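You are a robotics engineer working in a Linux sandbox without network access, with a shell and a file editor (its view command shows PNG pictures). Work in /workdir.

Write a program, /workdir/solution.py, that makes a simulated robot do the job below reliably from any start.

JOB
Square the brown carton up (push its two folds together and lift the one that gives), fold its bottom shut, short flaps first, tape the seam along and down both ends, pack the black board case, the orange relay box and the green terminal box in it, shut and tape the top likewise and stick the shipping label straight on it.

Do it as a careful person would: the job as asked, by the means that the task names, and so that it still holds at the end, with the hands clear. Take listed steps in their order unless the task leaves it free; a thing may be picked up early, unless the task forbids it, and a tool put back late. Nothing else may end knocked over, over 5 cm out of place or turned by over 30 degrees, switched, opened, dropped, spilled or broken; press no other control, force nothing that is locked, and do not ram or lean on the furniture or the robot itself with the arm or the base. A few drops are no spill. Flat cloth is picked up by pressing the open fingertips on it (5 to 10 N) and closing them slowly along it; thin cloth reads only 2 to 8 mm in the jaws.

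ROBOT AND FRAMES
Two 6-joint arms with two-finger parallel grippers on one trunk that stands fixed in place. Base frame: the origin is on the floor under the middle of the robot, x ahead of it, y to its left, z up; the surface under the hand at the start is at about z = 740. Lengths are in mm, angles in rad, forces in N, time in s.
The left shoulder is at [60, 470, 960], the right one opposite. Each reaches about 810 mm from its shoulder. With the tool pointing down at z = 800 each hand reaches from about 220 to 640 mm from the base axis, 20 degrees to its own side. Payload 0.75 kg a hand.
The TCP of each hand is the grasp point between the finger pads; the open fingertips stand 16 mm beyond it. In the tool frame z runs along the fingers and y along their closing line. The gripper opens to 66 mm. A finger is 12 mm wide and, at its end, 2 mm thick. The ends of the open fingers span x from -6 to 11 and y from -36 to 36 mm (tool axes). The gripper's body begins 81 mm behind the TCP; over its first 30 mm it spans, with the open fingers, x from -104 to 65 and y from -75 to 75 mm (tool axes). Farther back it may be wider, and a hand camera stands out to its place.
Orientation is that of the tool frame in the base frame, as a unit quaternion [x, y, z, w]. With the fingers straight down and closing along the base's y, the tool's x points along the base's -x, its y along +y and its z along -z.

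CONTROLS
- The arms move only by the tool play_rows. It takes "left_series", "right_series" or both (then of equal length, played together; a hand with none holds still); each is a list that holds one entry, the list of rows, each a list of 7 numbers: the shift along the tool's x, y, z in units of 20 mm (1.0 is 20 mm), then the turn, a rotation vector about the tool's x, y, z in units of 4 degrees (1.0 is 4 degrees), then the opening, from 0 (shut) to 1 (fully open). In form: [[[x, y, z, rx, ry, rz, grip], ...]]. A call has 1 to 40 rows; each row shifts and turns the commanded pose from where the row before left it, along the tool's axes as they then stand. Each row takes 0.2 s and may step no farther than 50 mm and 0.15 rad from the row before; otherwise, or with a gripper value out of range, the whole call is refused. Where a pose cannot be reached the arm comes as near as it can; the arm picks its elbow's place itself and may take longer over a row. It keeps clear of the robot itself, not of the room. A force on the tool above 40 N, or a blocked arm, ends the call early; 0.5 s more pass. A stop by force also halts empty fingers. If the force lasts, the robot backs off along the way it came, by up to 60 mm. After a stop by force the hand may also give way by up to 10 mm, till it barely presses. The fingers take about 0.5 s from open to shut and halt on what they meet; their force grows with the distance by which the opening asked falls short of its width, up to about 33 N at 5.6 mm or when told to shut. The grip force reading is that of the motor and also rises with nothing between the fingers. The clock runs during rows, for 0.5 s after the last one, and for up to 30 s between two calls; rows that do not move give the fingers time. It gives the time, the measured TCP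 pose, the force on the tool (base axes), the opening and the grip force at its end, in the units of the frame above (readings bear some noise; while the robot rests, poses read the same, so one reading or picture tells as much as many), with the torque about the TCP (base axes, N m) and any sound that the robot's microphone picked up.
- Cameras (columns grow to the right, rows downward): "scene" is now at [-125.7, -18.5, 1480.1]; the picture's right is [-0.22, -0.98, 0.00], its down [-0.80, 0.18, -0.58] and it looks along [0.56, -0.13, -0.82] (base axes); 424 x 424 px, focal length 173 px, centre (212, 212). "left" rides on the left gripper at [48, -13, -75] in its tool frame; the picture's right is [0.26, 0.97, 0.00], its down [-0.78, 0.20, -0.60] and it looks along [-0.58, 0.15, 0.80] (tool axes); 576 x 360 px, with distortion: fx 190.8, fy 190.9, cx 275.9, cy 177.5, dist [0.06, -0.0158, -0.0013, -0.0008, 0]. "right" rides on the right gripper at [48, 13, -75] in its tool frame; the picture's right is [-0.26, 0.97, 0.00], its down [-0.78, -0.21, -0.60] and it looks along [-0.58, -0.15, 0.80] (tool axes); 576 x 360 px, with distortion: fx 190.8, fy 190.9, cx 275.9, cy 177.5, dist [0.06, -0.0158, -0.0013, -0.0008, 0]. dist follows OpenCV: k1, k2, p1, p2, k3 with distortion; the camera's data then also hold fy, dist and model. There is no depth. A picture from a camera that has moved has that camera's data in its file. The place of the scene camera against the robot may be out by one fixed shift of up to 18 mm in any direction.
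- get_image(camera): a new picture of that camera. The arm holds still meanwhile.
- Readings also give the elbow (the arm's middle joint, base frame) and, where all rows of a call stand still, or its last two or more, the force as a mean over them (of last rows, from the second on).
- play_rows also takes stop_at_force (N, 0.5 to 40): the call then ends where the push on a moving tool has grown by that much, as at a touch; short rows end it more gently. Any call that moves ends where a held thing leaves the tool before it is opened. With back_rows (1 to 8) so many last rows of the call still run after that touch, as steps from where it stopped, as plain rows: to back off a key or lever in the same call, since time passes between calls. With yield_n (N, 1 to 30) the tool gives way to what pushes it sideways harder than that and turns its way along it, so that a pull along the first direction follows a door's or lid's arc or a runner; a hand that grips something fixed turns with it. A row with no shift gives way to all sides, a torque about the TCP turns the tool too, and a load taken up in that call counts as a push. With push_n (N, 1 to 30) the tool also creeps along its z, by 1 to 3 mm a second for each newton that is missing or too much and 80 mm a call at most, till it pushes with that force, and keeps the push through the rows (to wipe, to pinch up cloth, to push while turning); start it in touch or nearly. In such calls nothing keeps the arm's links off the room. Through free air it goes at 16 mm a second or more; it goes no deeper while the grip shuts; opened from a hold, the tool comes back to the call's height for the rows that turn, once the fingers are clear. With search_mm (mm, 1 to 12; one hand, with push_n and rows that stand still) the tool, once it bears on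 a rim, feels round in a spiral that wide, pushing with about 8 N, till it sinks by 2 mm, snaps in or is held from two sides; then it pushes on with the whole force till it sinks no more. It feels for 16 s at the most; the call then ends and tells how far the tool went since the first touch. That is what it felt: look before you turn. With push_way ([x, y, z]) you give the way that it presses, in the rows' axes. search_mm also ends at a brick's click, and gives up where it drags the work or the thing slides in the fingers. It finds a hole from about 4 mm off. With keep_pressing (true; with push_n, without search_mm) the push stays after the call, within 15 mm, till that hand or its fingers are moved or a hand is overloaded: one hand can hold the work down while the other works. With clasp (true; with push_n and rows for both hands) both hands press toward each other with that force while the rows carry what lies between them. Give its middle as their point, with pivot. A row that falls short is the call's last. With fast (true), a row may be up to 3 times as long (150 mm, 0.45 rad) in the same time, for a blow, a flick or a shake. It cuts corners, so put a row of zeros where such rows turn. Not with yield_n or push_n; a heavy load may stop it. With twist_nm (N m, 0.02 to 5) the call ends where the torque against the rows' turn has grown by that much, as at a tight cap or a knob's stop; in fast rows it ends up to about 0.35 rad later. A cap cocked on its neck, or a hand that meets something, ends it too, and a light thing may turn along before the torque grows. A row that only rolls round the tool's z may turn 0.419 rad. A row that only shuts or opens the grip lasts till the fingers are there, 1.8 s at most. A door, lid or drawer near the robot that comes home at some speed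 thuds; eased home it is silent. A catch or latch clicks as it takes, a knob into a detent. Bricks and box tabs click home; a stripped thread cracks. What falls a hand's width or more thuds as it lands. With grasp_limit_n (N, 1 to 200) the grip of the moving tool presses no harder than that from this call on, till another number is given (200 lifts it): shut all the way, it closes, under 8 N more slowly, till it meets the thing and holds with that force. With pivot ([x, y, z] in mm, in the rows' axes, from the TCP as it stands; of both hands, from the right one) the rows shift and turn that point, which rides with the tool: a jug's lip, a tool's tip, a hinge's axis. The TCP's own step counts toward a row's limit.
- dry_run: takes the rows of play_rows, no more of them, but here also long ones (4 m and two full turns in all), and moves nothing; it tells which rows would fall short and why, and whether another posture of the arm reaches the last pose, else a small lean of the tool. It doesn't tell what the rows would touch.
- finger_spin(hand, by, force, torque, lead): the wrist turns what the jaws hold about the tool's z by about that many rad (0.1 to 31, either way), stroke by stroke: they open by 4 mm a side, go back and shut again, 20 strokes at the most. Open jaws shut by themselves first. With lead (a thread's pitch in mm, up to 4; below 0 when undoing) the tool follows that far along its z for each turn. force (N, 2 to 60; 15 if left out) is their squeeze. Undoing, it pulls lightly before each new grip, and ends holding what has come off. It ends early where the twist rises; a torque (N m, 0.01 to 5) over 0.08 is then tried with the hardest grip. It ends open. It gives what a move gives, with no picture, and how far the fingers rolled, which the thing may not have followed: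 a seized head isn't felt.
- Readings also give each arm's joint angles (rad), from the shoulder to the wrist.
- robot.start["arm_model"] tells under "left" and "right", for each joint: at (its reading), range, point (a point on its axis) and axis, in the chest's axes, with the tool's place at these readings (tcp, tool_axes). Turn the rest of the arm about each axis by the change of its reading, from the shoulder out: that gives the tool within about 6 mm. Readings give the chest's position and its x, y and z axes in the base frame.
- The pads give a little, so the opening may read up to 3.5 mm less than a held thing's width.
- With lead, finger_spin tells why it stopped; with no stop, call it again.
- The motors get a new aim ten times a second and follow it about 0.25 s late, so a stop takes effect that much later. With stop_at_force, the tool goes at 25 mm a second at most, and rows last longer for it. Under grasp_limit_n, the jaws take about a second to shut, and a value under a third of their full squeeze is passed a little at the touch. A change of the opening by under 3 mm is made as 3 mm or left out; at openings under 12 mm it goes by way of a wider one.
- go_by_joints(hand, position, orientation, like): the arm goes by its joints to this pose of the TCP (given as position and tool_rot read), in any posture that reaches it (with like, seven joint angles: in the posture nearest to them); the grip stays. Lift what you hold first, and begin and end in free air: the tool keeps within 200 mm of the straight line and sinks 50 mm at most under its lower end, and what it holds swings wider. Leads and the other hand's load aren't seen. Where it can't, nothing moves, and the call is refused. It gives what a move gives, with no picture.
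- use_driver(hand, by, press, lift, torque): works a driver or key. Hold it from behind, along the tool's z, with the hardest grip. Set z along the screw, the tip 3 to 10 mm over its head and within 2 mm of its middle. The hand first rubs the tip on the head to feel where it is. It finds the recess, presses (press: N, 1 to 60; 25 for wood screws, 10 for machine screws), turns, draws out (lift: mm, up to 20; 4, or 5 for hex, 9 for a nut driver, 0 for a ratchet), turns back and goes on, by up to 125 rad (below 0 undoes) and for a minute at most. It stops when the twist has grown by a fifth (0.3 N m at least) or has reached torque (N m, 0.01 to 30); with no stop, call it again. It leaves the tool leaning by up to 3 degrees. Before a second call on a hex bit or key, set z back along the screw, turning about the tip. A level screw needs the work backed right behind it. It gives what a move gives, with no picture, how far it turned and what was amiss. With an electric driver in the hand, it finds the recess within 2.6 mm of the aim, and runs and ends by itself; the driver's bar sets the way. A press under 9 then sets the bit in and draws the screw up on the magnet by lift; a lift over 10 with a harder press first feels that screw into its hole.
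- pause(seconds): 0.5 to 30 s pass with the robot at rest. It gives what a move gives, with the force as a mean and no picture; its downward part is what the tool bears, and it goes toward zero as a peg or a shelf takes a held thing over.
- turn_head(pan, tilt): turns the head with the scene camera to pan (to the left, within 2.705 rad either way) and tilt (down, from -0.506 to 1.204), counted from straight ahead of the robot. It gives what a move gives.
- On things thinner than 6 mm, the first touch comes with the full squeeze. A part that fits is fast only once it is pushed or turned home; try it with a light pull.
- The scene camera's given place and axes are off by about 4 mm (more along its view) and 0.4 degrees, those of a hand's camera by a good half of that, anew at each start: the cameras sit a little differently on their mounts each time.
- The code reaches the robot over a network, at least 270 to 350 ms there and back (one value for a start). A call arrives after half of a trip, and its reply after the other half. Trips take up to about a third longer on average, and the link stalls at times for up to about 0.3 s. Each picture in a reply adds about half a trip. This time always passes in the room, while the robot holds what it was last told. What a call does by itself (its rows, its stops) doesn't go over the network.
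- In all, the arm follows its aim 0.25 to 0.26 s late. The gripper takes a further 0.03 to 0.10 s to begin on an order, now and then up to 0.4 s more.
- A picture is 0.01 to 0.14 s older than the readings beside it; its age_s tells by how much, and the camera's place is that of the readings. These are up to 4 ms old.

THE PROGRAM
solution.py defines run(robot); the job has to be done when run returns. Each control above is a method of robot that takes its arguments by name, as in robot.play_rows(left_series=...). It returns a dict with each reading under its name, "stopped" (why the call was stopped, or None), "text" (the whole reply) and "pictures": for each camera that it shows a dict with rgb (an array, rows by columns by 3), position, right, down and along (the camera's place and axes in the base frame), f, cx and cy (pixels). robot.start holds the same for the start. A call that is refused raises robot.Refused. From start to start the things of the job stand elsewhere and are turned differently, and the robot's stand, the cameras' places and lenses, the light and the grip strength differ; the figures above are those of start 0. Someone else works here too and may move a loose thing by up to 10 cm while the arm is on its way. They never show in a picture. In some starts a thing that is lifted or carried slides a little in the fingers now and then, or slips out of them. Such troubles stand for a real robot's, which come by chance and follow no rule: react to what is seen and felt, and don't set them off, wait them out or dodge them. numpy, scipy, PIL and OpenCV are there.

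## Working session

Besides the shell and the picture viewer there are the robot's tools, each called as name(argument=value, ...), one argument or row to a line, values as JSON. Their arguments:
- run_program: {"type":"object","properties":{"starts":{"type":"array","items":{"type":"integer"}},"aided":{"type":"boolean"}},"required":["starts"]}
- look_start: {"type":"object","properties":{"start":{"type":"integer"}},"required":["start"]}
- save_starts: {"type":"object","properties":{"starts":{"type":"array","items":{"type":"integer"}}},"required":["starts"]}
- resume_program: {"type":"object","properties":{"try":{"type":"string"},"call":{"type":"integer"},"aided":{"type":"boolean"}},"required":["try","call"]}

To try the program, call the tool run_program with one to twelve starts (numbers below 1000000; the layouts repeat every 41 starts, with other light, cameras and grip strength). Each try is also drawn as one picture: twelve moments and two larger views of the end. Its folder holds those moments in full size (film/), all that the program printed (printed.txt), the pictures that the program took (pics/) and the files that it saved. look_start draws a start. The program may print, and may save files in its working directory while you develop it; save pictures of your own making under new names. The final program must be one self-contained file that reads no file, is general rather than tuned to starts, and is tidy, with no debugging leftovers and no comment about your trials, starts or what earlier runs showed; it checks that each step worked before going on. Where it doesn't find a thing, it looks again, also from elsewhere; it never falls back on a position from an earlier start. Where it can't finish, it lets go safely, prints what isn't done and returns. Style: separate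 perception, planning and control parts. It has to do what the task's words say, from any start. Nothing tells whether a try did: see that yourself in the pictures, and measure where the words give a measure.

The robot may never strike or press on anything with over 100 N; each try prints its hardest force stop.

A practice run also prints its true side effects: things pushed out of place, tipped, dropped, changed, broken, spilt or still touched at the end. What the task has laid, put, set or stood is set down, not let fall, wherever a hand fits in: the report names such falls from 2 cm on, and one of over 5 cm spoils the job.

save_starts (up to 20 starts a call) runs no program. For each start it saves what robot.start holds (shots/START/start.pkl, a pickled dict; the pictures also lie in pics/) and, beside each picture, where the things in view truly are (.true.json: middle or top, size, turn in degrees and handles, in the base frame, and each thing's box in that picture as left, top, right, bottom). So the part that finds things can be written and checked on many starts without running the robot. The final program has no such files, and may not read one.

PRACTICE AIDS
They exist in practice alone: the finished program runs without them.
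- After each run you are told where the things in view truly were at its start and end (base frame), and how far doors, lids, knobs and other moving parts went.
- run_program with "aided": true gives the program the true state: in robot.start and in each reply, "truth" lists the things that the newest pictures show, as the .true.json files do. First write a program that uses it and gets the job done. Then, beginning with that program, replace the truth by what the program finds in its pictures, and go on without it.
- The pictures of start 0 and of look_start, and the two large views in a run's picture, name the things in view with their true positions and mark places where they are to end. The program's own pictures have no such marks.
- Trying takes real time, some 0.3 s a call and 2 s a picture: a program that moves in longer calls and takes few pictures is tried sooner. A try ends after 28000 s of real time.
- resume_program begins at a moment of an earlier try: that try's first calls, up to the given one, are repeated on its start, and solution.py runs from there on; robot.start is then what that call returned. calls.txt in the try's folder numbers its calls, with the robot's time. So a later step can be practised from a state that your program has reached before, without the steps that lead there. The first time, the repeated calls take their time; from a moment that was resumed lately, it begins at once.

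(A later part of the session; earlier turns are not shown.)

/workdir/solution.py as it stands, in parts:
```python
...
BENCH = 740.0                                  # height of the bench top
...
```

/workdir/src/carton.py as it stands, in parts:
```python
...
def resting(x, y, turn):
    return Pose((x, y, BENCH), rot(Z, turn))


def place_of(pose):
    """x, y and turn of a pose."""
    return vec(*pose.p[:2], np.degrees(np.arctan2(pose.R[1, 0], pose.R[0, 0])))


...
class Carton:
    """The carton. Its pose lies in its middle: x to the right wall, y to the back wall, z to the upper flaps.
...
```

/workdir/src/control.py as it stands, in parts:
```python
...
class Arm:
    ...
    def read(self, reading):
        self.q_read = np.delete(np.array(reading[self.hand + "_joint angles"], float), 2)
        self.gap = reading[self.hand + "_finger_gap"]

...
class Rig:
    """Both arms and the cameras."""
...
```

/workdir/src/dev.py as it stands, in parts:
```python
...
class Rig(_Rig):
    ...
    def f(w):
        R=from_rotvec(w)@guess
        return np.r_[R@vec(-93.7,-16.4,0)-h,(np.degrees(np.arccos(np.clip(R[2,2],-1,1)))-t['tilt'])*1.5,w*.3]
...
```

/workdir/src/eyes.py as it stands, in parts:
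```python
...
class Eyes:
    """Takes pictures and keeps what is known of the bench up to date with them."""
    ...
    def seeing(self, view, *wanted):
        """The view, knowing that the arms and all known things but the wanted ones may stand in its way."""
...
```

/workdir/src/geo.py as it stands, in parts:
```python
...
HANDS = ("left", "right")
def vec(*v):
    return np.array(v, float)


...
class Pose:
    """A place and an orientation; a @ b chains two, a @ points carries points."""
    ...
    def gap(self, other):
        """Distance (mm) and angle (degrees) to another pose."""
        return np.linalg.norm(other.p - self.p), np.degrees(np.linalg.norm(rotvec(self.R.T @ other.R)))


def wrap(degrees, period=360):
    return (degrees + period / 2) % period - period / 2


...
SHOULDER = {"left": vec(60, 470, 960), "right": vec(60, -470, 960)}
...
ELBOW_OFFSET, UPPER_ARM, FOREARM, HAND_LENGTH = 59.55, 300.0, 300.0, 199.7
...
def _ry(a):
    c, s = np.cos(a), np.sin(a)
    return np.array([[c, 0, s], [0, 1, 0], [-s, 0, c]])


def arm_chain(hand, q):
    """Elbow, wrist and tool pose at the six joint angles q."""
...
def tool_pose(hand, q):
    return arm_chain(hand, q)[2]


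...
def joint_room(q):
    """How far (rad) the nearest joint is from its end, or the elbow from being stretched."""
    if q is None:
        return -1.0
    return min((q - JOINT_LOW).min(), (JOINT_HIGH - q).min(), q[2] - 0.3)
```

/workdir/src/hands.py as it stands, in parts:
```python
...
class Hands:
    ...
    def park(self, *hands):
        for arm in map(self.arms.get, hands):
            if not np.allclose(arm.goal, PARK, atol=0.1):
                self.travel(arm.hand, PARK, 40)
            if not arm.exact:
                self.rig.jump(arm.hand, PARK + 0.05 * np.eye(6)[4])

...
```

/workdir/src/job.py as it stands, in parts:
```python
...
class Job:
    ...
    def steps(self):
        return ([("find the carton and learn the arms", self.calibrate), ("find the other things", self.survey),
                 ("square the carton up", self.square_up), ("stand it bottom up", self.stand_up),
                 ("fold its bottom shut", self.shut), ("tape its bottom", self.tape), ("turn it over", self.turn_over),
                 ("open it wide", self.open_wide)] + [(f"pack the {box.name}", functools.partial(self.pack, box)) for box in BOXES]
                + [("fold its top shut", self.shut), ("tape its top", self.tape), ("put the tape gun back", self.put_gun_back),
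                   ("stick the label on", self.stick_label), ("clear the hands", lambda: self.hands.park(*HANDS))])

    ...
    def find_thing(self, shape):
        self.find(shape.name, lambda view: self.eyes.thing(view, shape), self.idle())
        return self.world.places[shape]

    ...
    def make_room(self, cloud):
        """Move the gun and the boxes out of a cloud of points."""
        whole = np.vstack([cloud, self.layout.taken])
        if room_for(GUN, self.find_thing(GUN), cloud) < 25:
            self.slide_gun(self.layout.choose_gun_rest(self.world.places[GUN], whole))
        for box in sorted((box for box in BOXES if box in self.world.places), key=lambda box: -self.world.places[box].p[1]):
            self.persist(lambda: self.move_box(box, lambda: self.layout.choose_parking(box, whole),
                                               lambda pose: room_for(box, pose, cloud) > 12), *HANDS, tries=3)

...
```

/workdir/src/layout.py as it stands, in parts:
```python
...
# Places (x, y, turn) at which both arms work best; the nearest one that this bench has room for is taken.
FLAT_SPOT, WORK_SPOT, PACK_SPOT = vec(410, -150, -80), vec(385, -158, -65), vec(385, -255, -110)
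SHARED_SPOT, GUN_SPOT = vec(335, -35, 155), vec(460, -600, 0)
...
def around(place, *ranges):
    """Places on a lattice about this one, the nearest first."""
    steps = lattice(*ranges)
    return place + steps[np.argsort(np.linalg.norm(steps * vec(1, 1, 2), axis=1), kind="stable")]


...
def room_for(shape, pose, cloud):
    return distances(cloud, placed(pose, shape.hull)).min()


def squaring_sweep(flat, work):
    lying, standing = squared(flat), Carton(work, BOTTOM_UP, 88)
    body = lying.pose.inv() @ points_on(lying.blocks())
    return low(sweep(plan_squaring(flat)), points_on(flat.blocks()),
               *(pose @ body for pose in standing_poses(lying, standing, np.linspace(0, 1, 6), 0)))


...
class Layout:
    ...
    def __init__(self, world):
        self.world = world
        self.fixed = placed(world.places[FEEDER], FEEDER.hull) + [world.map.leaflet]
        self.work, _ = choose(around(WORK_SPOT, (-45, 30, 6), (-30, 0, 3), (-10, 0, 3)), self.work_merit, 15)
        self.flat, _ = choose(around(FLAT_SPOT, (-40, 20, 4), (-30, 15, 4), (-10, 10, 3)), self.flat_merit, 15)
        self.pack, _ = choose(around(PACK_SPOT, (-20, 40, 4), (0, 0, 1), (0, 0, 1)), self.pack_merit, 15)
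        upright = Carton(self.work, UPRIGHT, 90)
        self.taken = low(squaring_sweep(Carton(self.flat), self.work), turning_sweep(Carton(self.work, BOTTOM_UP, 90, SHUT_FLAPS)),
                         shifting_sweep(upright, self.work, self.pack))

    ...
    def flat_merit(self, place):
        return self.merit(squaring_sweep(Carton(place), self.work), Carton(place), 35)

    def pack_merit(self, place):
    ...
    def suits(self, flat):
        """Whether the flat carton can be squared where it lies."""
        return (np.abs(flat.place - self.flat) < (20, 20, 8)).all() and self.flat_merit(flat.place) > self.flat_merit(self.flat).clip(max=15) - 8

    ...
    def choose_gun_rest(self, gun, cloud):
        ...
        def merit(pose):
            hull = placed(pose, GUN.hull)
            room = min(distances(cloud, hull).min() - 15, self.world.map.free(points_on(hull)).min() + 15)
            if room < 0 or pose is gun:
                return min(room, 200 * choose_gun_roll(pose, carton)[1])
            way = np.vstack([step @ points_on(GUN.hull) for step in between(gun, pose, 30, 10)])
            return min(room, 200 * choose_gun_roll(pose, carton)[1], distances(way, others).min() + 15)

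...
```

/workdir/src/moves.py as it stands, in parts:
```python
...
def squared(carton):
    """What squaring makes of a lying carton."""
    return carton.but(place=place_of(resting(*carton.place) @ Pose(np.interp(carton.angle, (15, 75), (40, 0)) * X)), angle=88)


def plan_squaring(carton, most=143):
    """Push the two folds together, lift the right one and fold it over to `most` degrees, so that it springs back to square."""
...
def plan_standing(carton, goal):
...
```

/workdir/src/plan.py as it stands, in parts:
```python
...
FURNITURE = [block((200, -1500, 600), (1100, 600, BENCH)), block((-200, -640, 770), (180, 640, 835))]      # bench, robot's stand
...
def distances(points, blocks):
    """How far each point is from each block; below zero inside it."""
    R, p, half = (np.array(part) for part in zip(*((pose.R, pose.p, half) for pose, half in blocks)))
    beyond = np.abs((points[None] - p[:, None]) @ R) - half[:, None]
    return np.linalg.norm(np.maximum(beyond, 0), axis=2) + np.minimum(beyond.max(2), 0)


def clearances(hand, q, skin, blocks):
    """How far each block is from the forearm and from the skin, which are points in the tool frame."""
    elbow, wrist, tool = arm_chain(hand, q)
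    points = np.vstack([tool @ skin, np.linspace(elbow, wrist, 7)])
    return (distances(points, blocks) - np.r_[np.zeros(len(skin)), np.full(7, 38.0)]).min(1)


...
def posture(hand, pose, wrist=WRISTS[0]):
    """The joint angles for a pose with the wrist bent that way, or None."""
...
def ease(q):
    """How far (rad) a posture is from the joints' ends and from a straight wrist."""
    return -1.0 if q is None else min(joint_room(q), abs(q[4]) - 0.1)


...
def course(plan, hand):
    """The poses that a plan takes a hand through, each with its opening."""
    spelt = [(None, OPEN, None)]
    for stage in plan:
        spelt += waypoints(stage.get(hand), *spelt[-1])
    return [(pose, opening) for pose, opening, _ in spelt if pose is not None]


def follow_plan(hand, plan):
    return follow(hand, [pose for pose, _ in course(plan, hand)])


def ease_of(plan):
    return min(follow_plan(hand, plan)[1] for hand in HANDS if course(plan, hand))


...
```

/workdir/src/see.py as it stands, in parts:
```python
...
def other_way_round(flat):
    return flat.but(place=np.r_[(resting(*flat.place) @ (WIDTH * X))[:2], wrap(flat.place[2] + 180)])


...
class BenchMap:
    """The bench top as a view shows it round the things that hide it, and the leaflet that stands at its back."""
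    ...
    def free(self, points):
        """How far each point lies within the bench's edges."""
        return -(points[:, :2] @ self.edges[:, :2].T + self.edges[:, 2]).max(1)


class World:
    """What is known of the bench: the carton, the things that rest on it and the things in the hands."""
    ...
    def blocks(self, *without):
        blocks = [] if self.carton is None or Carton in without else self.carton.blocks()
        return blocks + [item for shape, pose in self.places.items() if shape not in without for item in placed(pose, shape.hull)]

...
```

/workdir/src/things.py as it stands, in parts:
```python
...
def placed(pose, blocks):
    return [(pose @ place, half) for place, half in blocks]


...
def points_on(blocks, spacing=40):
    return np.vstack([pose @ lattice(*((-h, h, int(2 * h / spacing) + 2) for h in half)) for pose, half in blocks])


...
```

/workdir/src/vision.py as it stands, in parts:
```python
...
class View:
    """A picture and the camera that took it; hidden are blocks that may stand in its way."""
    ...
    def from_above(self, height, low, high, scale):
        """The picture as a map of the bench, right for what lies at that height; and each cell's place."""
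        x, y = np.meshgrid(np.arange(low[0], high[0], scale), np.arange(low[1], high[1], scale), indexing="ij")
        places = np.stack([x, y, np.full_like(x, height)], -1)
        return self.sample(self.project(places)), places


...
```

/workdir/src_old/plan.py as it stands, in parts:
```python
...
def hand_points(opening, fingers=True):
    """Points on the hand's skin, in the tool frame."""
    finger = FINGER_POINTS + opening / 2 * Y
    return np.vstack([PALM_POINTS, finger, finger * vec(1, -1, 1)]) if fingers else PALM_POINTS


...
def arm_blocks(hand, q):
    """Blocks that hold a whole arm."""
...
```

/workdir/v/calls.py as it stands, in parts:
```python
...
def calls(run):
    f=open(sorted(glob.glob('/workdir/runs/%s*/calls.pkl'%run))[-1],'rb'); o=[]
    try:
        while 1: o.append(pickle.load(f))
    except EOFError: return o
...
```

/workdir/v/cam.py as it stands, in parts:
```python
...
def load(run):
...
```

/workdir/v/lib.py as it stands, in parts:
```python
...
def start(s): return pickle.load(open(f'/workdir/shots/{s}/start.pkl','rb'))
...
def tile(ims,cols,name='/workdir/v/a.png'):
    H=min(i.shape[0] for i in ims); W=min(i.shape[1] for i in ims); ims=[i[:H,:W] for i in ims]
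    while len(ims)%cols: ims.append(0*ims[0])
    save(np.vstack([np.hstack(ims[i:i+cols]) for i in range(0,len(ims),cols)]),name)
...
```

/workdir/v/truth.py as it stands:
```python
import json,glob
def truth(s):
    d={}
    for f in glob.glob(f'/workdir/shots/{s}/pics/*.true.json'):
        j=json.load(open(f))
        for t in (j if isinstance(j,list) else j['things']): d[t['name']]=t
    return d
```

```bash
cd /workdir && python3 - <<'EOF'
p='/workdir/src/plan.py'; s=open(p).read()
s=s.replace('''    """How far (rad) a posture is from the joints' ends and from a straight wrist."""
    return -1.0 if q is None else min(joint_room(q), abs(q[4]) - 0.1)''','''    """How far (rad) a posture is from the joints' ends, from a straight wrist and from meeting the robot's body."""
    if q is None:
        return -1.0
    reach = ELBOW_OFFSET * np.cos(q[1]) + UPPER_ARM * np.sin(q[1]) + FOREARM * np.sin(q[1] + q[2])
    return min(joint_room(q), abs(q[4]) - 0.1, (reach - 170) / 200)''')
open(p,'w').write(s)
EOF
cat > v/audit.py <<'EOF'
import sys; sys.path.insert(0,'/workdir/v')
import lib; from lib import *
import traceback
NAMES={'label feeder':FEEDER,'blue tape gun':GUN,**{b.name:b for b in BOXES}}
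class IdealRig(Rig):
    def __init__(s,robot): Rig.__init__(s,robot); s.rows=0; s.worst={}; s.step=''
    def note(s,k,v):
        k=(s.step,k); s.worst[k]=min(s.worst.get(k,1e9),v)
    def play(s,paths,rest=0):
        for h,path in paths.items():
            a=s.arms[h]; s.rows+=(len(path)+rest+5)/len(paths); o=s.arms['left' if h=='right' else 'right']
            for q,op,push in path[::-3]:
                s.note('ease '+h,ease(q)*100)
                skin=np.vstack([hand_points(max(op,a.gap))]+[points_on([i]) for i in s.world.load(h,Pose())])
                for shape,pose in s.world.places.items():
                    if tool_pose(h,q).gap(pose)[0]<500 and shape is not s.target: s.note(shape.name.split()[0]+' '+h,clearances(h,q,skin,placed(pose,shape.hull)).min()+5)
                if s.world.map: s.note('leaflet '+h,clearances(h,q,skin,[s.world.map.leaflet]).min()+5)
                s.note('stand '+h,clearances(h,q,skin,FURNITURE[1:]).min())
                if abs(push).max()>3: s.note('q3 '+h,np.degrees(q[2])-45)
            a.goal=a.q_read=q=path[-1][0]; a.opening=path[-1][1]; a.push=path[-1][2]
            if a.opening>0 or not getattr(a,'held',0): a.gap=a.opening; a.held=0
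    def move(s,holds=None,**k):
        if holds: a=s.arms['right' if k.get('right') is not None else 'left']; a.held=a.gap=holds
        Rig.move(s,holds=holds,**k)
    def jump(s,h,q): a=s.arms[h]; a.goal=a.q_read=q; a.exact=True; s.rows+=10
    def look(s,c): s.rows+=3
class IdealEyes(Eyes):
    def views(s,*a): return []
    def flat_carton(s,v): t=s.T['brown carton']; s.world.carton=Carton(s.flat); return True
    def calibrate(s,v): pass
    def bench(s):
        S=s.S; hid=s.world.blocks()
        for h in HANDS: hid+=arm_blocks(h,np.delete(np.array(S[h+'_joint angles']),2),66)
        s.world.map=BenchMap(View(S['pictures']['scene'],hidden=hid))
    def carton(s,v,guesses,give=5): s.world.carton=guesses[0]; return True
    def thing(s,v,shape):
        if shape not in s.world.places: s.world.places[shape]=s.true[shape]
        return True
    def closely(s,shape,h): s.rig.target=shape; return True
    def gun_grip(s): return GUN_GRIP
    def share(s,*a): return 1
def layout_of(n):
    T=truth(n); true={}
    for name,shape in NAMES.items():
        if name in T: t=T[name]; true[shape]=resting(*t['centre'][:2],t['yaw']+(90 if shape is FEEDER else 0))
    t=T['brown carton']; return T,true,vec(*t['centre'][:2],t['yaw'])
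def audit(n,verbose=False,skip_cal=True):
    S=start(n); T,true,flat=layout_of(n)
    for shape in NAMES.values():
        if shape not in true: print(n,'missing',shape.name); true[shape]=resting(600,300,0) if shape is not GUN else resting(470,-600,0)
    lib.Rig,lib.Eyes=IdealRig,IdealEyes
    job=Job(types.SimpleNamespace(start=S)); rig=job.rig; rig.world=job.world; rig.target=None; e=job.eyes; e.S,e.T,e.true,e.flat=S,T,true,flat
    ev=[]; t0=time.time()
    def spy(o,name,f):
        g=getattr(o,name)
        def w(*a,**k): r=g(*a,**k); ev.append(f(r,*a)); return r
        setattr(o,name,w)
    I=lambda v:'(%s)'%' '.join('%.0f'%x for x in v)
    spy(job,'set_box_down',lambda r,h,b,g:'%s:%s%s'%(b.name[0],h[0].upper(),I(place_of(g))))
    spy(job,'grasp_gun',lambda r,p:'G'+I(place_of(job.world.places[GUN]))+(str(job.gun_roll) if len(r)==6 else 's'))
    spy(job.hands,'park',lambda *a:setattr(rig,'target',None) or '')
    for name,step in job.steps():
        rig.step=name.split()[0]+name[-3:]; t1=time.time()
        try:
            if skip_cal and name.startswith('find the carton'): job.hands.park(*HANDS); e.flat_carton(None)
            else:
                if 'label' in name: rig.target=FEEDER
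                step()
        except Trouble as tr:
            ev.append('FAIL %s: %s'%(name,tr))
            if verbose: traceback.print_exc()
            break
        if name.startswith('find the other'):
            L=job.layout; ev.append(' '.join(k+I(getattr(L,k)) for k,d in (('flat',FLAT_SPOT),('work',WORK_SPOT),('pack',PACK_SPOT)) if (getattr(L,k)!=d).any()))
            spy(L,'choose_drag',lambda r,f:'D'+''.join(h[0] for h in HANDS if h in r[0][0]))
        if verbose: print(name,'%.1f s cpu'%(time.time()-t1),rig.rows/5)
    print(n,I(flat),'%.0fs cpu%.0f'%(rig.rows/5,time.time()-t0),*[x for x in ev if x],'|',*['%s/%s=%.0f'%(*k,v) for k,v in rig.worst.items() if v<(9 if not verbose else 15)],flush=True)
    return job
if __name__=='__main__':
    for n in sys.argv[1:]: audit(int(n),len(sys.argv)==2)
EOF
timeout 100 python3 - <<'EOF'
import sys; sys.path.insert(0,'/workdir/v')
from lib import *
T=truth(17)
for k in ('brown carton','label feeder','shipping label','blue tape gun'): print(k,{a:b for a,b in T[k].items() if a in('centre','yaw','size')})
EOF
timeout 500 python3 v/audit.py 17
```

```text
brown carton {'centre': [425.0, -135.0, 742.0], 'size': [220.0, 96.0, 4.0], 'yaw': -90.0}
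label feeder {'centre': [561.0, 110.0, 777.0], 'size': [120.0, 118.0, 75.0], 'yaw': -90.0}
shipping label {'centre': [535.0, 110.0, 815.0], 'size': [76.0, 114.0, 0.0], 'yaw': -90.0}
blue tape gun {'centre': [449.0, -533.0, 769.0], 'size': [307.0, 125.0, 58.0], 'yaw': 5.0}
find the carton and learn the arms 0.0 s cpu 12.2
find the other things 0.2 s cpu 15.8
square the carton up 2.1 s cpu 155.0
17 (425 -135 -90) 156s cpu2 G(449 -533 5)s o:L(410 100 180) Dlr FAIL stand it bottom up: the right arm cannot reach all the way | findrms/ease left=-16 findrms/ease right=-16 square up/ease right=-16 square up/ease left=-16 square up/q3 left=12Traceback (most recent call last):
  File "/workdir/v/audit.py", line 68, in audit
    step()
    ~~~~^^
  File "job", line 238, in stand_up
  File "job", line 100, in aim_at_carton
  File "job", line 89, in aim
  File "hands", line 38, in approach
    def tile(ims,cols,name='/workdir/v/a.png'):
                    ^^^^^^^^^^^^^^^^^^^^^^^^^^^
lib.Trouble: the right arm cannot reach all the way
```

```bash
cd /workdir && cat > v/q1.py <<'EOF'
import sys; sys.path.insert(0,'/workdir/v')
from lib import *
f=open(glob.glob('/workdir/runs/057*/calls.pkl')[0],'rb')
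for n in range(40):
    name,kw,r=pickle.load(f)
    if 20<=n<=36 and name=='play_rows':
        q=np.delete(np.array(r['right_joint angles']),2); e,w,t=arm_chain('right',q); print(n,np.degrees(q),w-SHOULDER['right'],np.hypot(*(w-SHOULDER['right'])[:2]).round(),t.p)
T=truth(17)
for place in ((425,-135,-90),(410,-150,-80),(430,-150,-80),(430,-130,-80),(410,-130,-70),(430,-150,-70)):
    flat=Carton(vec(*place)); ly=squared(flat)
    o=[]
    for goal in ((385,-118,-81),WORK_SPOT):
        plan=plan_standing(ly,Carton(vec(*goal),BOTTOM_UP,88)); P=[p for p,_ in course(plan,'right')]
        qs=[posture('right',p) for p in P]; o.append(np.array([ease(q)*100 for q in qs]).round())
    print(place,'sq %.2f'%ease_of(plan_squaring(flat)),'gun',room_for(GUN,resting(449,-533,5),squaring_sweep(flat,WORK_SPOT)).round()); print(*o,sep='\n')
print(np.degrees(qs))
EOF
timeout 100 python3 v/q1.py
```

```text
21 [  9.5   7.1 105.7  34.1  65.7  -2.1] [367.6  61.6 174. ] 373.0 [ 427.7 -304.9  963.2]
22 [ 36.7  31.  163.2 163.7 110.2 -89.8] [105.9  79.  -64.4] 132.0 [ 287.7 -234.4  918.4]
24 [ 35.3  29.4 159.7 165.6 100.3 -91.1] [123.9  87.7 -64.1] 152.0 [ 313.6 -230.5  901.2]
25 [ 35.9  30.4 159.  165.7 100.3 -91. ] [124.8  90.5 -67.4] 154.0 [ 313.2 -226.6  896.7]
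26 [ 35.7  29.1 159.5 165.5  99.2 -90.8] [124.3  89.3 -63.5] 153.0 [ 312.7 -227.8  899.4]
27 [ 35.7  29.  159.5 165.5  99.6 -90.8] [124.4  89.3 -63.2] 153.0 [ 312.8 -227.8  901.5]
28 [ 35.3  21.7 160.9 165.3  93.  -88.1] [124.6  88.2 -43. ] 153.0 [ 313.1 -228.9  918.6]
29 [ 24.7 -11.1 126.2  79.   36.3  33.9] [247.4 113.7 178.6] 272.0 [ 382.5 -193.9 1049.9]
31 [19.6 23.6 82.2 56.  71.9 85.5] [436.5 155.4 169.2] 463.0 [ 472.7 -156.1 1010.1]
33 [19.7 24.2 84.7 58.4 69.4 81.8] [434.1 155.5 152.3] 461.0 [ 473.2 -152.9  996.9]
34 [18.8 32.2 70.6 53.  86.8 76.9] [476.  162.  155.7] 503.0 [ 469.8 -162.3  996.2]
35 [18.8 32.3 70.7 53.  86.8 76.9] [476.2 162.  154.1] 503.0 [ 469.6 -162.4  994.7]
36 [18.8 32.3 70.7 53.  86.8 76.9] [476.2 162.  154.1] 503.0 [ 469.6 -162.4  994.7]
(425, -135, -90) sq 0.21 gun 14.0
[-28.  -6.  -6.  -6.   0.  10.  22.  36.  50.  62.  75.  89.  95.  80.  79.]
[-28.  -6.  -6.  -6.   0.  11.  24.  41.  60.  81. 100.  95.  81.  66.  64.]
(410, -150, -80) sq 0.28 gun 2.0
[-26.  -4.  -4.  -4.   2.  12.  24.  38.  54.  72.  83.  93.  94.  80.  79.]
[-26.  -4.  -4.  -4.   4.  15.  29.  46.  64.  84. 103.  91.  79.  66.  64.]
(430, -150, -80) sq 0.23 gun 0.0
[-16.   5.   5.   5.  11.  19.  31.  44.  59.  74.  83.  93.  94.  80.  79.]
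[-16.   5.   5.   5.  13.  23.  36.  52.  69.  88. 103.  91.  79.  66.  64.]
(430, -130, -80) sq 0.29 gun 15.0
[-14.   8.   8.   8.  14.  22.  33.  46.  61.  73.  82.  92.  94.  80.  79.]
[-14.   8.   8.   8.  15.  25.  38.  53.  71.  89. 104.  91.  79.  66.  64.]
(410, -130, -70) sq 0.16 gun 16.0
[ 1. 20. 20. 20. 24. 31. 40. 52. 65. 80. 88. 96. 93. 80. 79.]
[ 1. 20. 20. 20. 26. 35. 47. 61. 77. 94. 98. 88. 77. 66. 64.]
(430, -150, -70) sq 0.23 gun 5.0
[12. 29. 29. 29. 31. 37. 45. 56. 69. 83. 90. 97. 92. 80. 79.]
[12. 29. 29. 29. 34. 42. 52. 65. 80. 97. 96. 87. 77. 66. 64.]
[[ -5.1  28.7 151.9 102.9  90.1 -90.5]
 [  3.1  29.1 145.3 111.   88.  -84.8]
 [  3.1  29.1 145.3 111.   88.  -84.8]
 [  3.1  23.8 146.3 110.8  86.5 -80.8]
 [  4.9  10.5 145.  108.   75.7 -59.8]
 [  6.9   1.7 140.2 101.   67.1 -37.9]
 [  9.   -2.3 133.1  91.3  62.1 -16.4]
 [ 11.   -2.5 124.6  81.   60.8   3.6]
 [ 12.8   0.1 115.6  71.8  62.5  21.2]
 [ 14.4   4.4 106.2  64.5  66.1  36.2]
 [ 15.8  10.1  96.8  59.   70.9  48.8]
 [ 17.   16.8  87.5  55.3  76.3  59.6]
 [ 18.1  24.2  78.1  52.9  82.   69.1]
 [ 19.1  32.4  68.6  51.7  87.8  77.7]
 [ 19.1  33.3  70.5  51.8  86.1  75.5]]
```

```bash
cd /workdir && python3 - <<'EOF'
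p='/workdir/src/plan.py'; s=open(p).read()
s=s.replace('''    reach = ELBOW_OFFSET * np.cos(q[1]) + UPPER_ARM * np.sin(q[1]) + FOREARM * np.sin(q[1] + q[2])
    return min(joint_room(q), abs(q[4]) - 0.1, (reach - 170) / 200)''','''    wrist = _ry(q[1]) @ vec(ELBOW_OFFSET + FOREARM * np.sin(q[2]), 0, UPPER_ARM + FOREARM * np.cos(q[2]))
    return min(joint_room(q), abs(q[4]) - 0.1, (np.hypot(wrist[0], max(0, wrist[2] - 60)) - 135) / 200)''')
open(p,'w').write(s)
EOF
cat > v/q1.py <<'EOF'
import sys; sys.path.insert(0,'/workdir/v')
from lib import *
for yaw in (-90,-80,-72,-64,-56):
  print('yaw',yaw)
  for y in (-100,-125,-150,-175):
    o=''
    for x in (380,400,420,440,460):
        flat=Carton(vec(x,y,yaw)); ly=squared(flat); sq=plan_squaring(flat)
        pl,el=follow_plan('left',sq[:9]); pr,er=follow_plan('right',sq)
        st=ease_of(plan_standing(ly,Carton(WORK_SPOT,BOTTOM_UP,88)))
        q3=np.degrees(min(q[2] for q in pl if q is not None)) if el>0 else 0
        o+=' | L%3.0f q%3.0f R%3.0f S%3.0f'%(el*100,q3,er*100,st*100)
    print('%5d'%y,o)
EOF
timeout 300 python3 v/q1.py
```

```text
yaw -90
 -100  | L 39 q 80 R 59 S -7 | L 36 q 76 R 61 S -4 | L 32 q 71 R 64 S -2 | L 27 q 65 R 68 S -4 | L 22 q 59 R 64 S  5
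 -125  | L 34 q 74 R 60 S-19 | L 30 q 69 R 64 S-14 | L 26 q 63 R 67 S -8 | L 20 q 57 R 70 S -1 | L 14 q 50 R 66 S  6
 -150  | L 28 q 66 R 61 S-30 | L 23 q 61 R 65 S-24 | L 18 q 55 R 68 S-17 | L 12 q 47 R 70 S -9 | L  4 q 38 R 66 S -0
 -175  | L 20 q 57 R 62 S-40 | L 15 q 51 R 66 S-33 | L  8 q 43 R 69 S-24 | L -0 q  0 R 70 S-15 | L -3 q  0 R 65 S -5
yaw -80
 -100  | L 31 q 86 R 70 S-12 | L 35 q 82 R 66 S -4 | L 38 q 78 R 62 S  5 | L 34 q 73 R 57 S 14 | L 30 q 68 R 52 S 23
 -125  | L 34 q 80 R 70 S-19 | L 36 q 76 R 66 S-10 | L 32 q 71 R 62 S -0 | L 28 q 66 R 57 S  9 | L 23 q 61 R 52 S 19
 -150  | L 33 q 73 R 70 S-23 | L 30 q 68 R 66 S-13 | L 25 q 63 R 62 S -3 | L 21 q 58 R 57 S  6 | L 15 q 51 R 52 S 16
 -175  | L 26 q 64 R 70 S-24 | L 22 q 59 R 65 S-14 | L 17 q 54 R 61 S -4 | L 12 q 47 R 57 S  6 | L  4 q 39 R 52 S 16
yaw -72
 -100  | L 20 q 89 R 60 S  1 | L 24 q 86 R 55 S 10 | L 29 q 82 R 50 S 20 | L 33 q 78 R 45 S 30 | L 34 q 73 R 39 S 40
 -125  | L 25 q 83 R 60 S -2 | L 29 q 79 R 55 S  8 | L 33 q 75 R 51 S 18 | L 32 q 71 R 45 S 28 | L 28 q 66 R 40 S 38
 -150  | L 30 q 76 R 60 S -2 | L 33 q 72 R 55 S  8 | L 29 q 68 R 51 S 18 | L 25 q 63 R 45 S 28 | L 20 q 57 R 40 S 38
 -175  | L 29 q 68 R 60 S  0 | L 25 q 63 R 55 S 10 | L 21 q 59 R 50 S 20 | L 17 q 53 R 45 S 30 | L 11 q 46 R 39 S 39
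yaw -64
 -100  | L 14 q 91 R 48 S 22 | L 17 q 88 R 43 S 32 | L 21 q 84 R 37 S 42 | L 25 q 80 R 31 S 52 | L 29 q 76 R 23 S 62
 -125  | L 20 q 84 R 49 S 22 | L 23 q 81 R 44 S 32 | L 27 q 77 R 38 S 42 | L 31 q 73 R 31 S 52 | L 30 q 69 R 24 S 62
 -150  | L 26 q 77 R 49 S 23 | L 29 q 74 R 44 S 33 | L 31 q 70 R 38 S 43 | L 27 q 65 R 32 S 53 | L 23 q 60 R 24 S 63
 -175  | L 30 q 69 R 49 S 27 | L 27 q 65 R 44 S 36 | L 23 q 61 R 38 S 46 | L 19 q 56 R 32 S 55 | L 14 q 50 R 24 S 63
yaw -56
 -100  | L 14 q 91 R 35 S 47 | L 16 q 88 R 29 S 57 | L 19 q 85 R 21 S 64 | L 22 q 81 R 11 S 64 | L 26 q 77 R-100 S 61
 -125  | L 21 q 84 R 37 S 48 | L 23 q 81 R 30 S 58 | L 26 q 78 R 22 S 62 | L 29 q 74 R 13 S 62 | L 31 q 70 R-100 S 61
 -150  | L 28 q 77 R 37 S 50 | L 30 q 73 R 31 S 60 | L 31 q 70 R 23 S 60 | L 28 q 66 R 14 S 60 | L 24 q 61 R-100 S 60
 -175  | L 29 q 68 R 37 S 53 | L 27 q 65 R 31 S 59 | L 23 q 61 R 23 S 58 | L 19 q 56 R 14 S 57 | L 15 q 51 R-100 S 57
```

```bash
cd /workdir && python3 - <<'EOF'
p='/workdir/src/layout.py'; s=open(p).read()
s=s.replace("vec(410, -150, -80)","vec(405, -130, -68)").replace("around(FLAT_SPOT, (-40, 20, 4), (-30, 15, 4), (-10, 10, 3))","around(FLAT_SPOT, (-45, 30, 6), (-45, 15, 5), (-6, 6, 3))")
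s=s.replace('''        return self.merit(squaring_sweep(Carton(place), self.work), Carton(place), 35)
''','''        flat = Carton(place)
        merit = self.merit(squaring_sweep(flat, self.work), flat, 45)
        if merit < 0:
            return merit
        plan = plan_squaring(flat) + plan_standing(squared(flat), Carton(self.work, BOTTOM_UP, 88))
        return min(merit, 100 * ease_of(plan), 100 * ease_of(plan[:5]) - 8)
''')
s=s.replace('''        return (np.abs(flat.place - self.flat) < (20, 20, 8)).all() and self.flat_merit(flat.place) > self.flat_merit(self.flat).clip(max=15) - 8''','''        return (np.abs(flat.place - self.flat) < (45, 35, 12)).all() and self.flat_merit(flat.place) > min(self.flat_merit(self.flat), 15) - 7''')
s=s.replace("room = min(distances(cloud, hull).min() - 15, self.world","room = min(distances(cloud, hull).min() + (3 if pose is gun else -10), self.world")
open(p,'w').write(s)
p='/workdir/src/job.py'; s=open(p).read()
s=s.replace("if room_for(GUN, self.find_thing(GUN), cloud) < 25:","if room_for(GUN, self.find_thing(GUN), cloud) < 12:")
open(p,'w').write(s)
EOF
timeout 500 python3 v/audit.py 17 2>&1 | cut -c1-900
```

```text
find the carton and learn the arms 0.0 s cpu 12.2
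find the other things 0.4 s cpu 15.8
square the carton up 2.0 s cpu 160.0
stand it bottom up 0.5 s cpu 185.8
fold its bottom shut 0.8 s cpu 261.2
tape its bottom 0.9 s cpu 413.4
turn it over 0.3 s cpu 470.0
open it wide 0.9 s cpu 532.6
pack the black board case 0.5 s cpu 610.8
pack the orange relay box 0.6 s cpu 689.4
pack the green terminal box 0.6 s cpu 763.2
fold its top shut 0.6 s cpu 853.2
tape its top 0.8 s cpu 1005.2
put the tape gun back 0.1 s cpu 1036.6
stick the label on 0.4 s cpu 1139.2
clear the hands 0.0 s cpu 1148.6
17 (425 -135 -90) 1149s cpu9 flat(420 -130 -68) G(449 -533 5)s o:L(410 100 120) Dlr G(440 -640 -10)12 b:L(335 -35 155) o:L(335 -35 155) g:L(335 -35 155) G(440 -640 -10)12 G(440 -640 -10)s | square up/q3 left=13 foldhut/ease left=3 tapetom/ease right=14 turnver/stand left=10 tapetop/ease right=14 tapetop/stand right=-3 stick on/ease left=7
```

```bash
cd /workdir && (timeout 560 python3 v/audit.py $(seq 0 19) > /tmp/a1.txt 2>&1 & timeout 560 python3 v/audit.py $(seq 20 39) > /tmp/a2.txt 2>&1; wait); cat /tmp/a1.txt /tmp/a2.txt | sed -E 's/ (foldhut.ease left=[3-9]|stick on.ease left=[5-9]|tapetop.stand right=-?[0-9])//g; s/:L\(335 -35 155\)/+/g' | cut -c1-330
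```

```text
0 missing tape gun
Trouble: there is no good place for the orange relay box
Trouble: there is no good place for the orange relay box
Trouble: there is no good place for the orange relay box
0 (450 -179 -90) 435s cpu9 flat(435 -130 -74) work(415 -158 -75) pack(425 -255 -110) G(470 -600 0)s g:L(380 190 0) o:R(395 -5 -5) o:L(395 -5 -5) o:L(395 -5 -5) o:L(395 -5 -5) o:L(395 -5 -5) o:L(395 -5 -5) o:L(395 -5 -5) o:L(395 -5 -5) o:L(395 -5 -5) o:L(395 -5 -5) o:L(395 -5 -5) o:L(395 -5 -5) FAIL square the carton up: there is
1 (418 -223 -88) 18s cpu5 flat(360 -175 -62) work(340 -188 -65) pack(365 -255 -110) FAIL square the carton up: the right arm cannot reach all the way |
2 missing tape gun
2 (386 -93 -72) 1188s cpu20 flat(420 -130 -68) G(470 -600 0)s o:L(380 130 30) Dlr o:L(380 130 150) G(420 -520 10)12 b:L(350 -35 155) o+ g:L(335 -35 -25) G(420 -520 10)12 G(420 -520 10)s |
Trouble: there is no good place for the black board case
Trouble: there is no good place for the black board case
Trouble: there is no good place for the black board case
3 (343 -222 -80) 44s cpu4 flat(360 -175 -68) work(355 -188 -70) pack(365 -255 -110) FAIL square the carton up: there is no good place for the black board case |
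Traceback (most recent call last):
  File "/workdir/v/audit.py", line 80, in <module>
    for n in sys.argv[1:]: audit(int(n),len(sys.argv)==2)
                           ~~~~~^^^^^^^^^^^^^^^^^^^^^^^^^
  File "/workdir/v/audit.py", line 48, in audit
    S=start(n); T,true,flat=layout_of(n)
                            ~~~~~~~~~^^^
  File "/workdir/v/audit.py", line 46, in layout_of
    t=T['brown carton']; return T,true,vec(*t['centre'][:2],t['yaw'])
      ~^^^^^^^^^^^^^^^^
KeyError: 'brown carton'
Traceback (most recent call last):
  File "/workdir/v/audit.py", line 80, in <module>
    for n in sys.argv[1:]: audit(int(n),len(sys.argv)==2)
                           ~~~~~^^^^^^^^^^^^^^^^^^^^^^^^^
  File "/workdir/v/audit.py", line 48, in audit
    S=start(n); T,true,flat=layout_of(n)
                            ~~~~~~~~~^^^
  File "/workdir/v/audit.py", line 46, in layout_of
    t=T['brown carton']; return T,true,vec(*t['centre'][:2],t['yaw'])
      ~^^^^^^^^^^^^^^^^
KeyError: 'brown carton'
```

```bash
cd /workdir && cat > v/mklay.py <<'EOF'
import sys; sys.path.insert(0,'/workdir/v')
from lib import *
NAMES={'label feeder':FEEDER,'blue tape gun':GUN,**{b.name:b for b in BOXES}}
out={}; ims=[]
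for n in range(40):
    S=start(n); T=truth(n); rig=Rig(types.SimpleNamespace(start=S)); W=World(); E=Eyes(rig,W); v=View(S['pictures']['scene']); t0=time.time()
    ok=E.flat_carton(v); o=''
    if ok:
        c=W.carton; c=min((c,other_way_round(c)),key=lambda c:abs(wrap(c.place[2]-(T['brown carton']['yaw'] if 'brown carton' in T else -80)))); W.carton=c
    if 'brown carton' in T:
        t=T['brown carton']; tp=vec(*t['centre'][:2],t['yaw']); o+=' C%s'%((W.carton.place-tp).round() if ok else 'MISS')
        if not ok: W.carton=Carton(tp)
    for name,sh in NAMES.items():
        ok=E.thing(v,sh)
        if name in T:
            t=T[name]; tp=vec(*t['centre'][:2],t['yaw']+90*(sh is FEEDER))
            d=place_of(W.places[sh])-tp if ok else None
            if ok: d[2]=wrap(d[2],sh.period)
            if not ok or abs(d[:2]).max()>25 or abs(d[2])>5: o+=' %s%s'%(sh.name[0],d.round() if ok else 'MISS'); W.places[sh]=resting(*tp)
        elif not ok: o+=' %s?'%sh.name[0]
    W.map=BenchMap(E.seeing(v)); print(n,'%.1f'%(time.time()-t0),o,end=' ; ')
    out[n]=(W.carton and W.carton.place,{k.name:place_of(p) for k,p in W.places.items()},W.map.edges,(W.map.leaflet[0].p,W.map.leaflet[0].R,W.map.leaflet[1]))
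    im,pl=v.from_above(BENCH,BenchMap.LOW,BenchMap.HIGH,5.); im=im.clip(0,255).astype(np.uint8); fr=W.map.free(pl.reshape(-1,3)).reshape(im.shape[:2]); im[abs(fr)<3]=(255,0,0); ims.append(im[::-1,::-1])
pickle.dump(out,open('/workdir/v/layouts.pkl','wb')); tile(ims,5)
EOF
timeout 560 python3 v/mklay.py
```

```text
0 4.7  C[ 0. -1.  0.] l[-453.   89. -102.] ; 1 4.8  C[0. 5. 1.] lMISS ; 2 4.8  C[20.  1.  0.] lMISS ; 3 4.7  C[ 3. 15.  0.] ; 4 4.6  ; 5 4.9  l[-181.  190.  -89.] ; 6 4.9  C[ 9. 10. -2.] lMISS ; 7 4.7  C[ 1. -2. -1.] ; 8 4.6  C[17. -7. -1.] l[-374.  152.  179.] o[ 23.  15. -89.] ; 9 4.6  C[11. -8. -1.] ; 10 4.4  lMISS g[ 11. -12. -21.] ; 11 4.4  CMISS l[ -42.   -6. -179.] ; 12 4.4  C[7. 0. 0.] lMISS ; 13 4.3  C[9. 6. 0.] l[-404.  128. -108.] ; 14 4.4  lMISS ; 15 4.6  C[12. -2.  0.] l[-33. -21. 175.] ; 16 4.3  C[ 6. 14. -1.] ; 17 4.3  C[1. 0. 0.] lMISS b[ -99. -166.    2.] ; 18 4.4  C[ 1. 12.  0.] lMISS ; 19 4.3  l[-330.   64. -120.] ; 20 4.3  lMISS ; 21 4.2  C[ 21. -15.   0.] l[ -29.  -21. -179.] ; 22 4.2  C[15. -1. -3.] l[-27.  10. 177.] ; 23 4.1  C[18.  6.  0.] l[-30.   1. -90.] ; 24 4.2  C[9. 1. 0.] l[-388.   -5. -179.] ; 25 4.4  C[15. -5.  1.] l[-401.  235.  163.] ; 26 4.5  C[8. 3. 0.] lMISS ; 27 4.3  ; 28 4.3  C[  4. -10.  -1.] ; 29 4.2  l? ; 30 4.2  C[ -3. -10.  -1.] l[-52.  -5. 179.] ; 31 4.3  C[ 6. 12.  0.] lMISS ; 32 4.3  C[-4.  2. -1.] lMISS ; 33 4.2  C[-3. -2.  1.] lMISS ; 34 4.9  C[ 15. -13.  -1.] ; 35 5.8  C[15. -1.  0.] l[-347.  227. -162.] ; 36 5.7  lMISS ; 37 5.5  l[-383.  114. -101.] ; 38 6.0  l[-51. -12. 179.] gMISS ; 39 5.7  C[-2. -3. -2.] l[-51.  -3. 179.] ; 
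```

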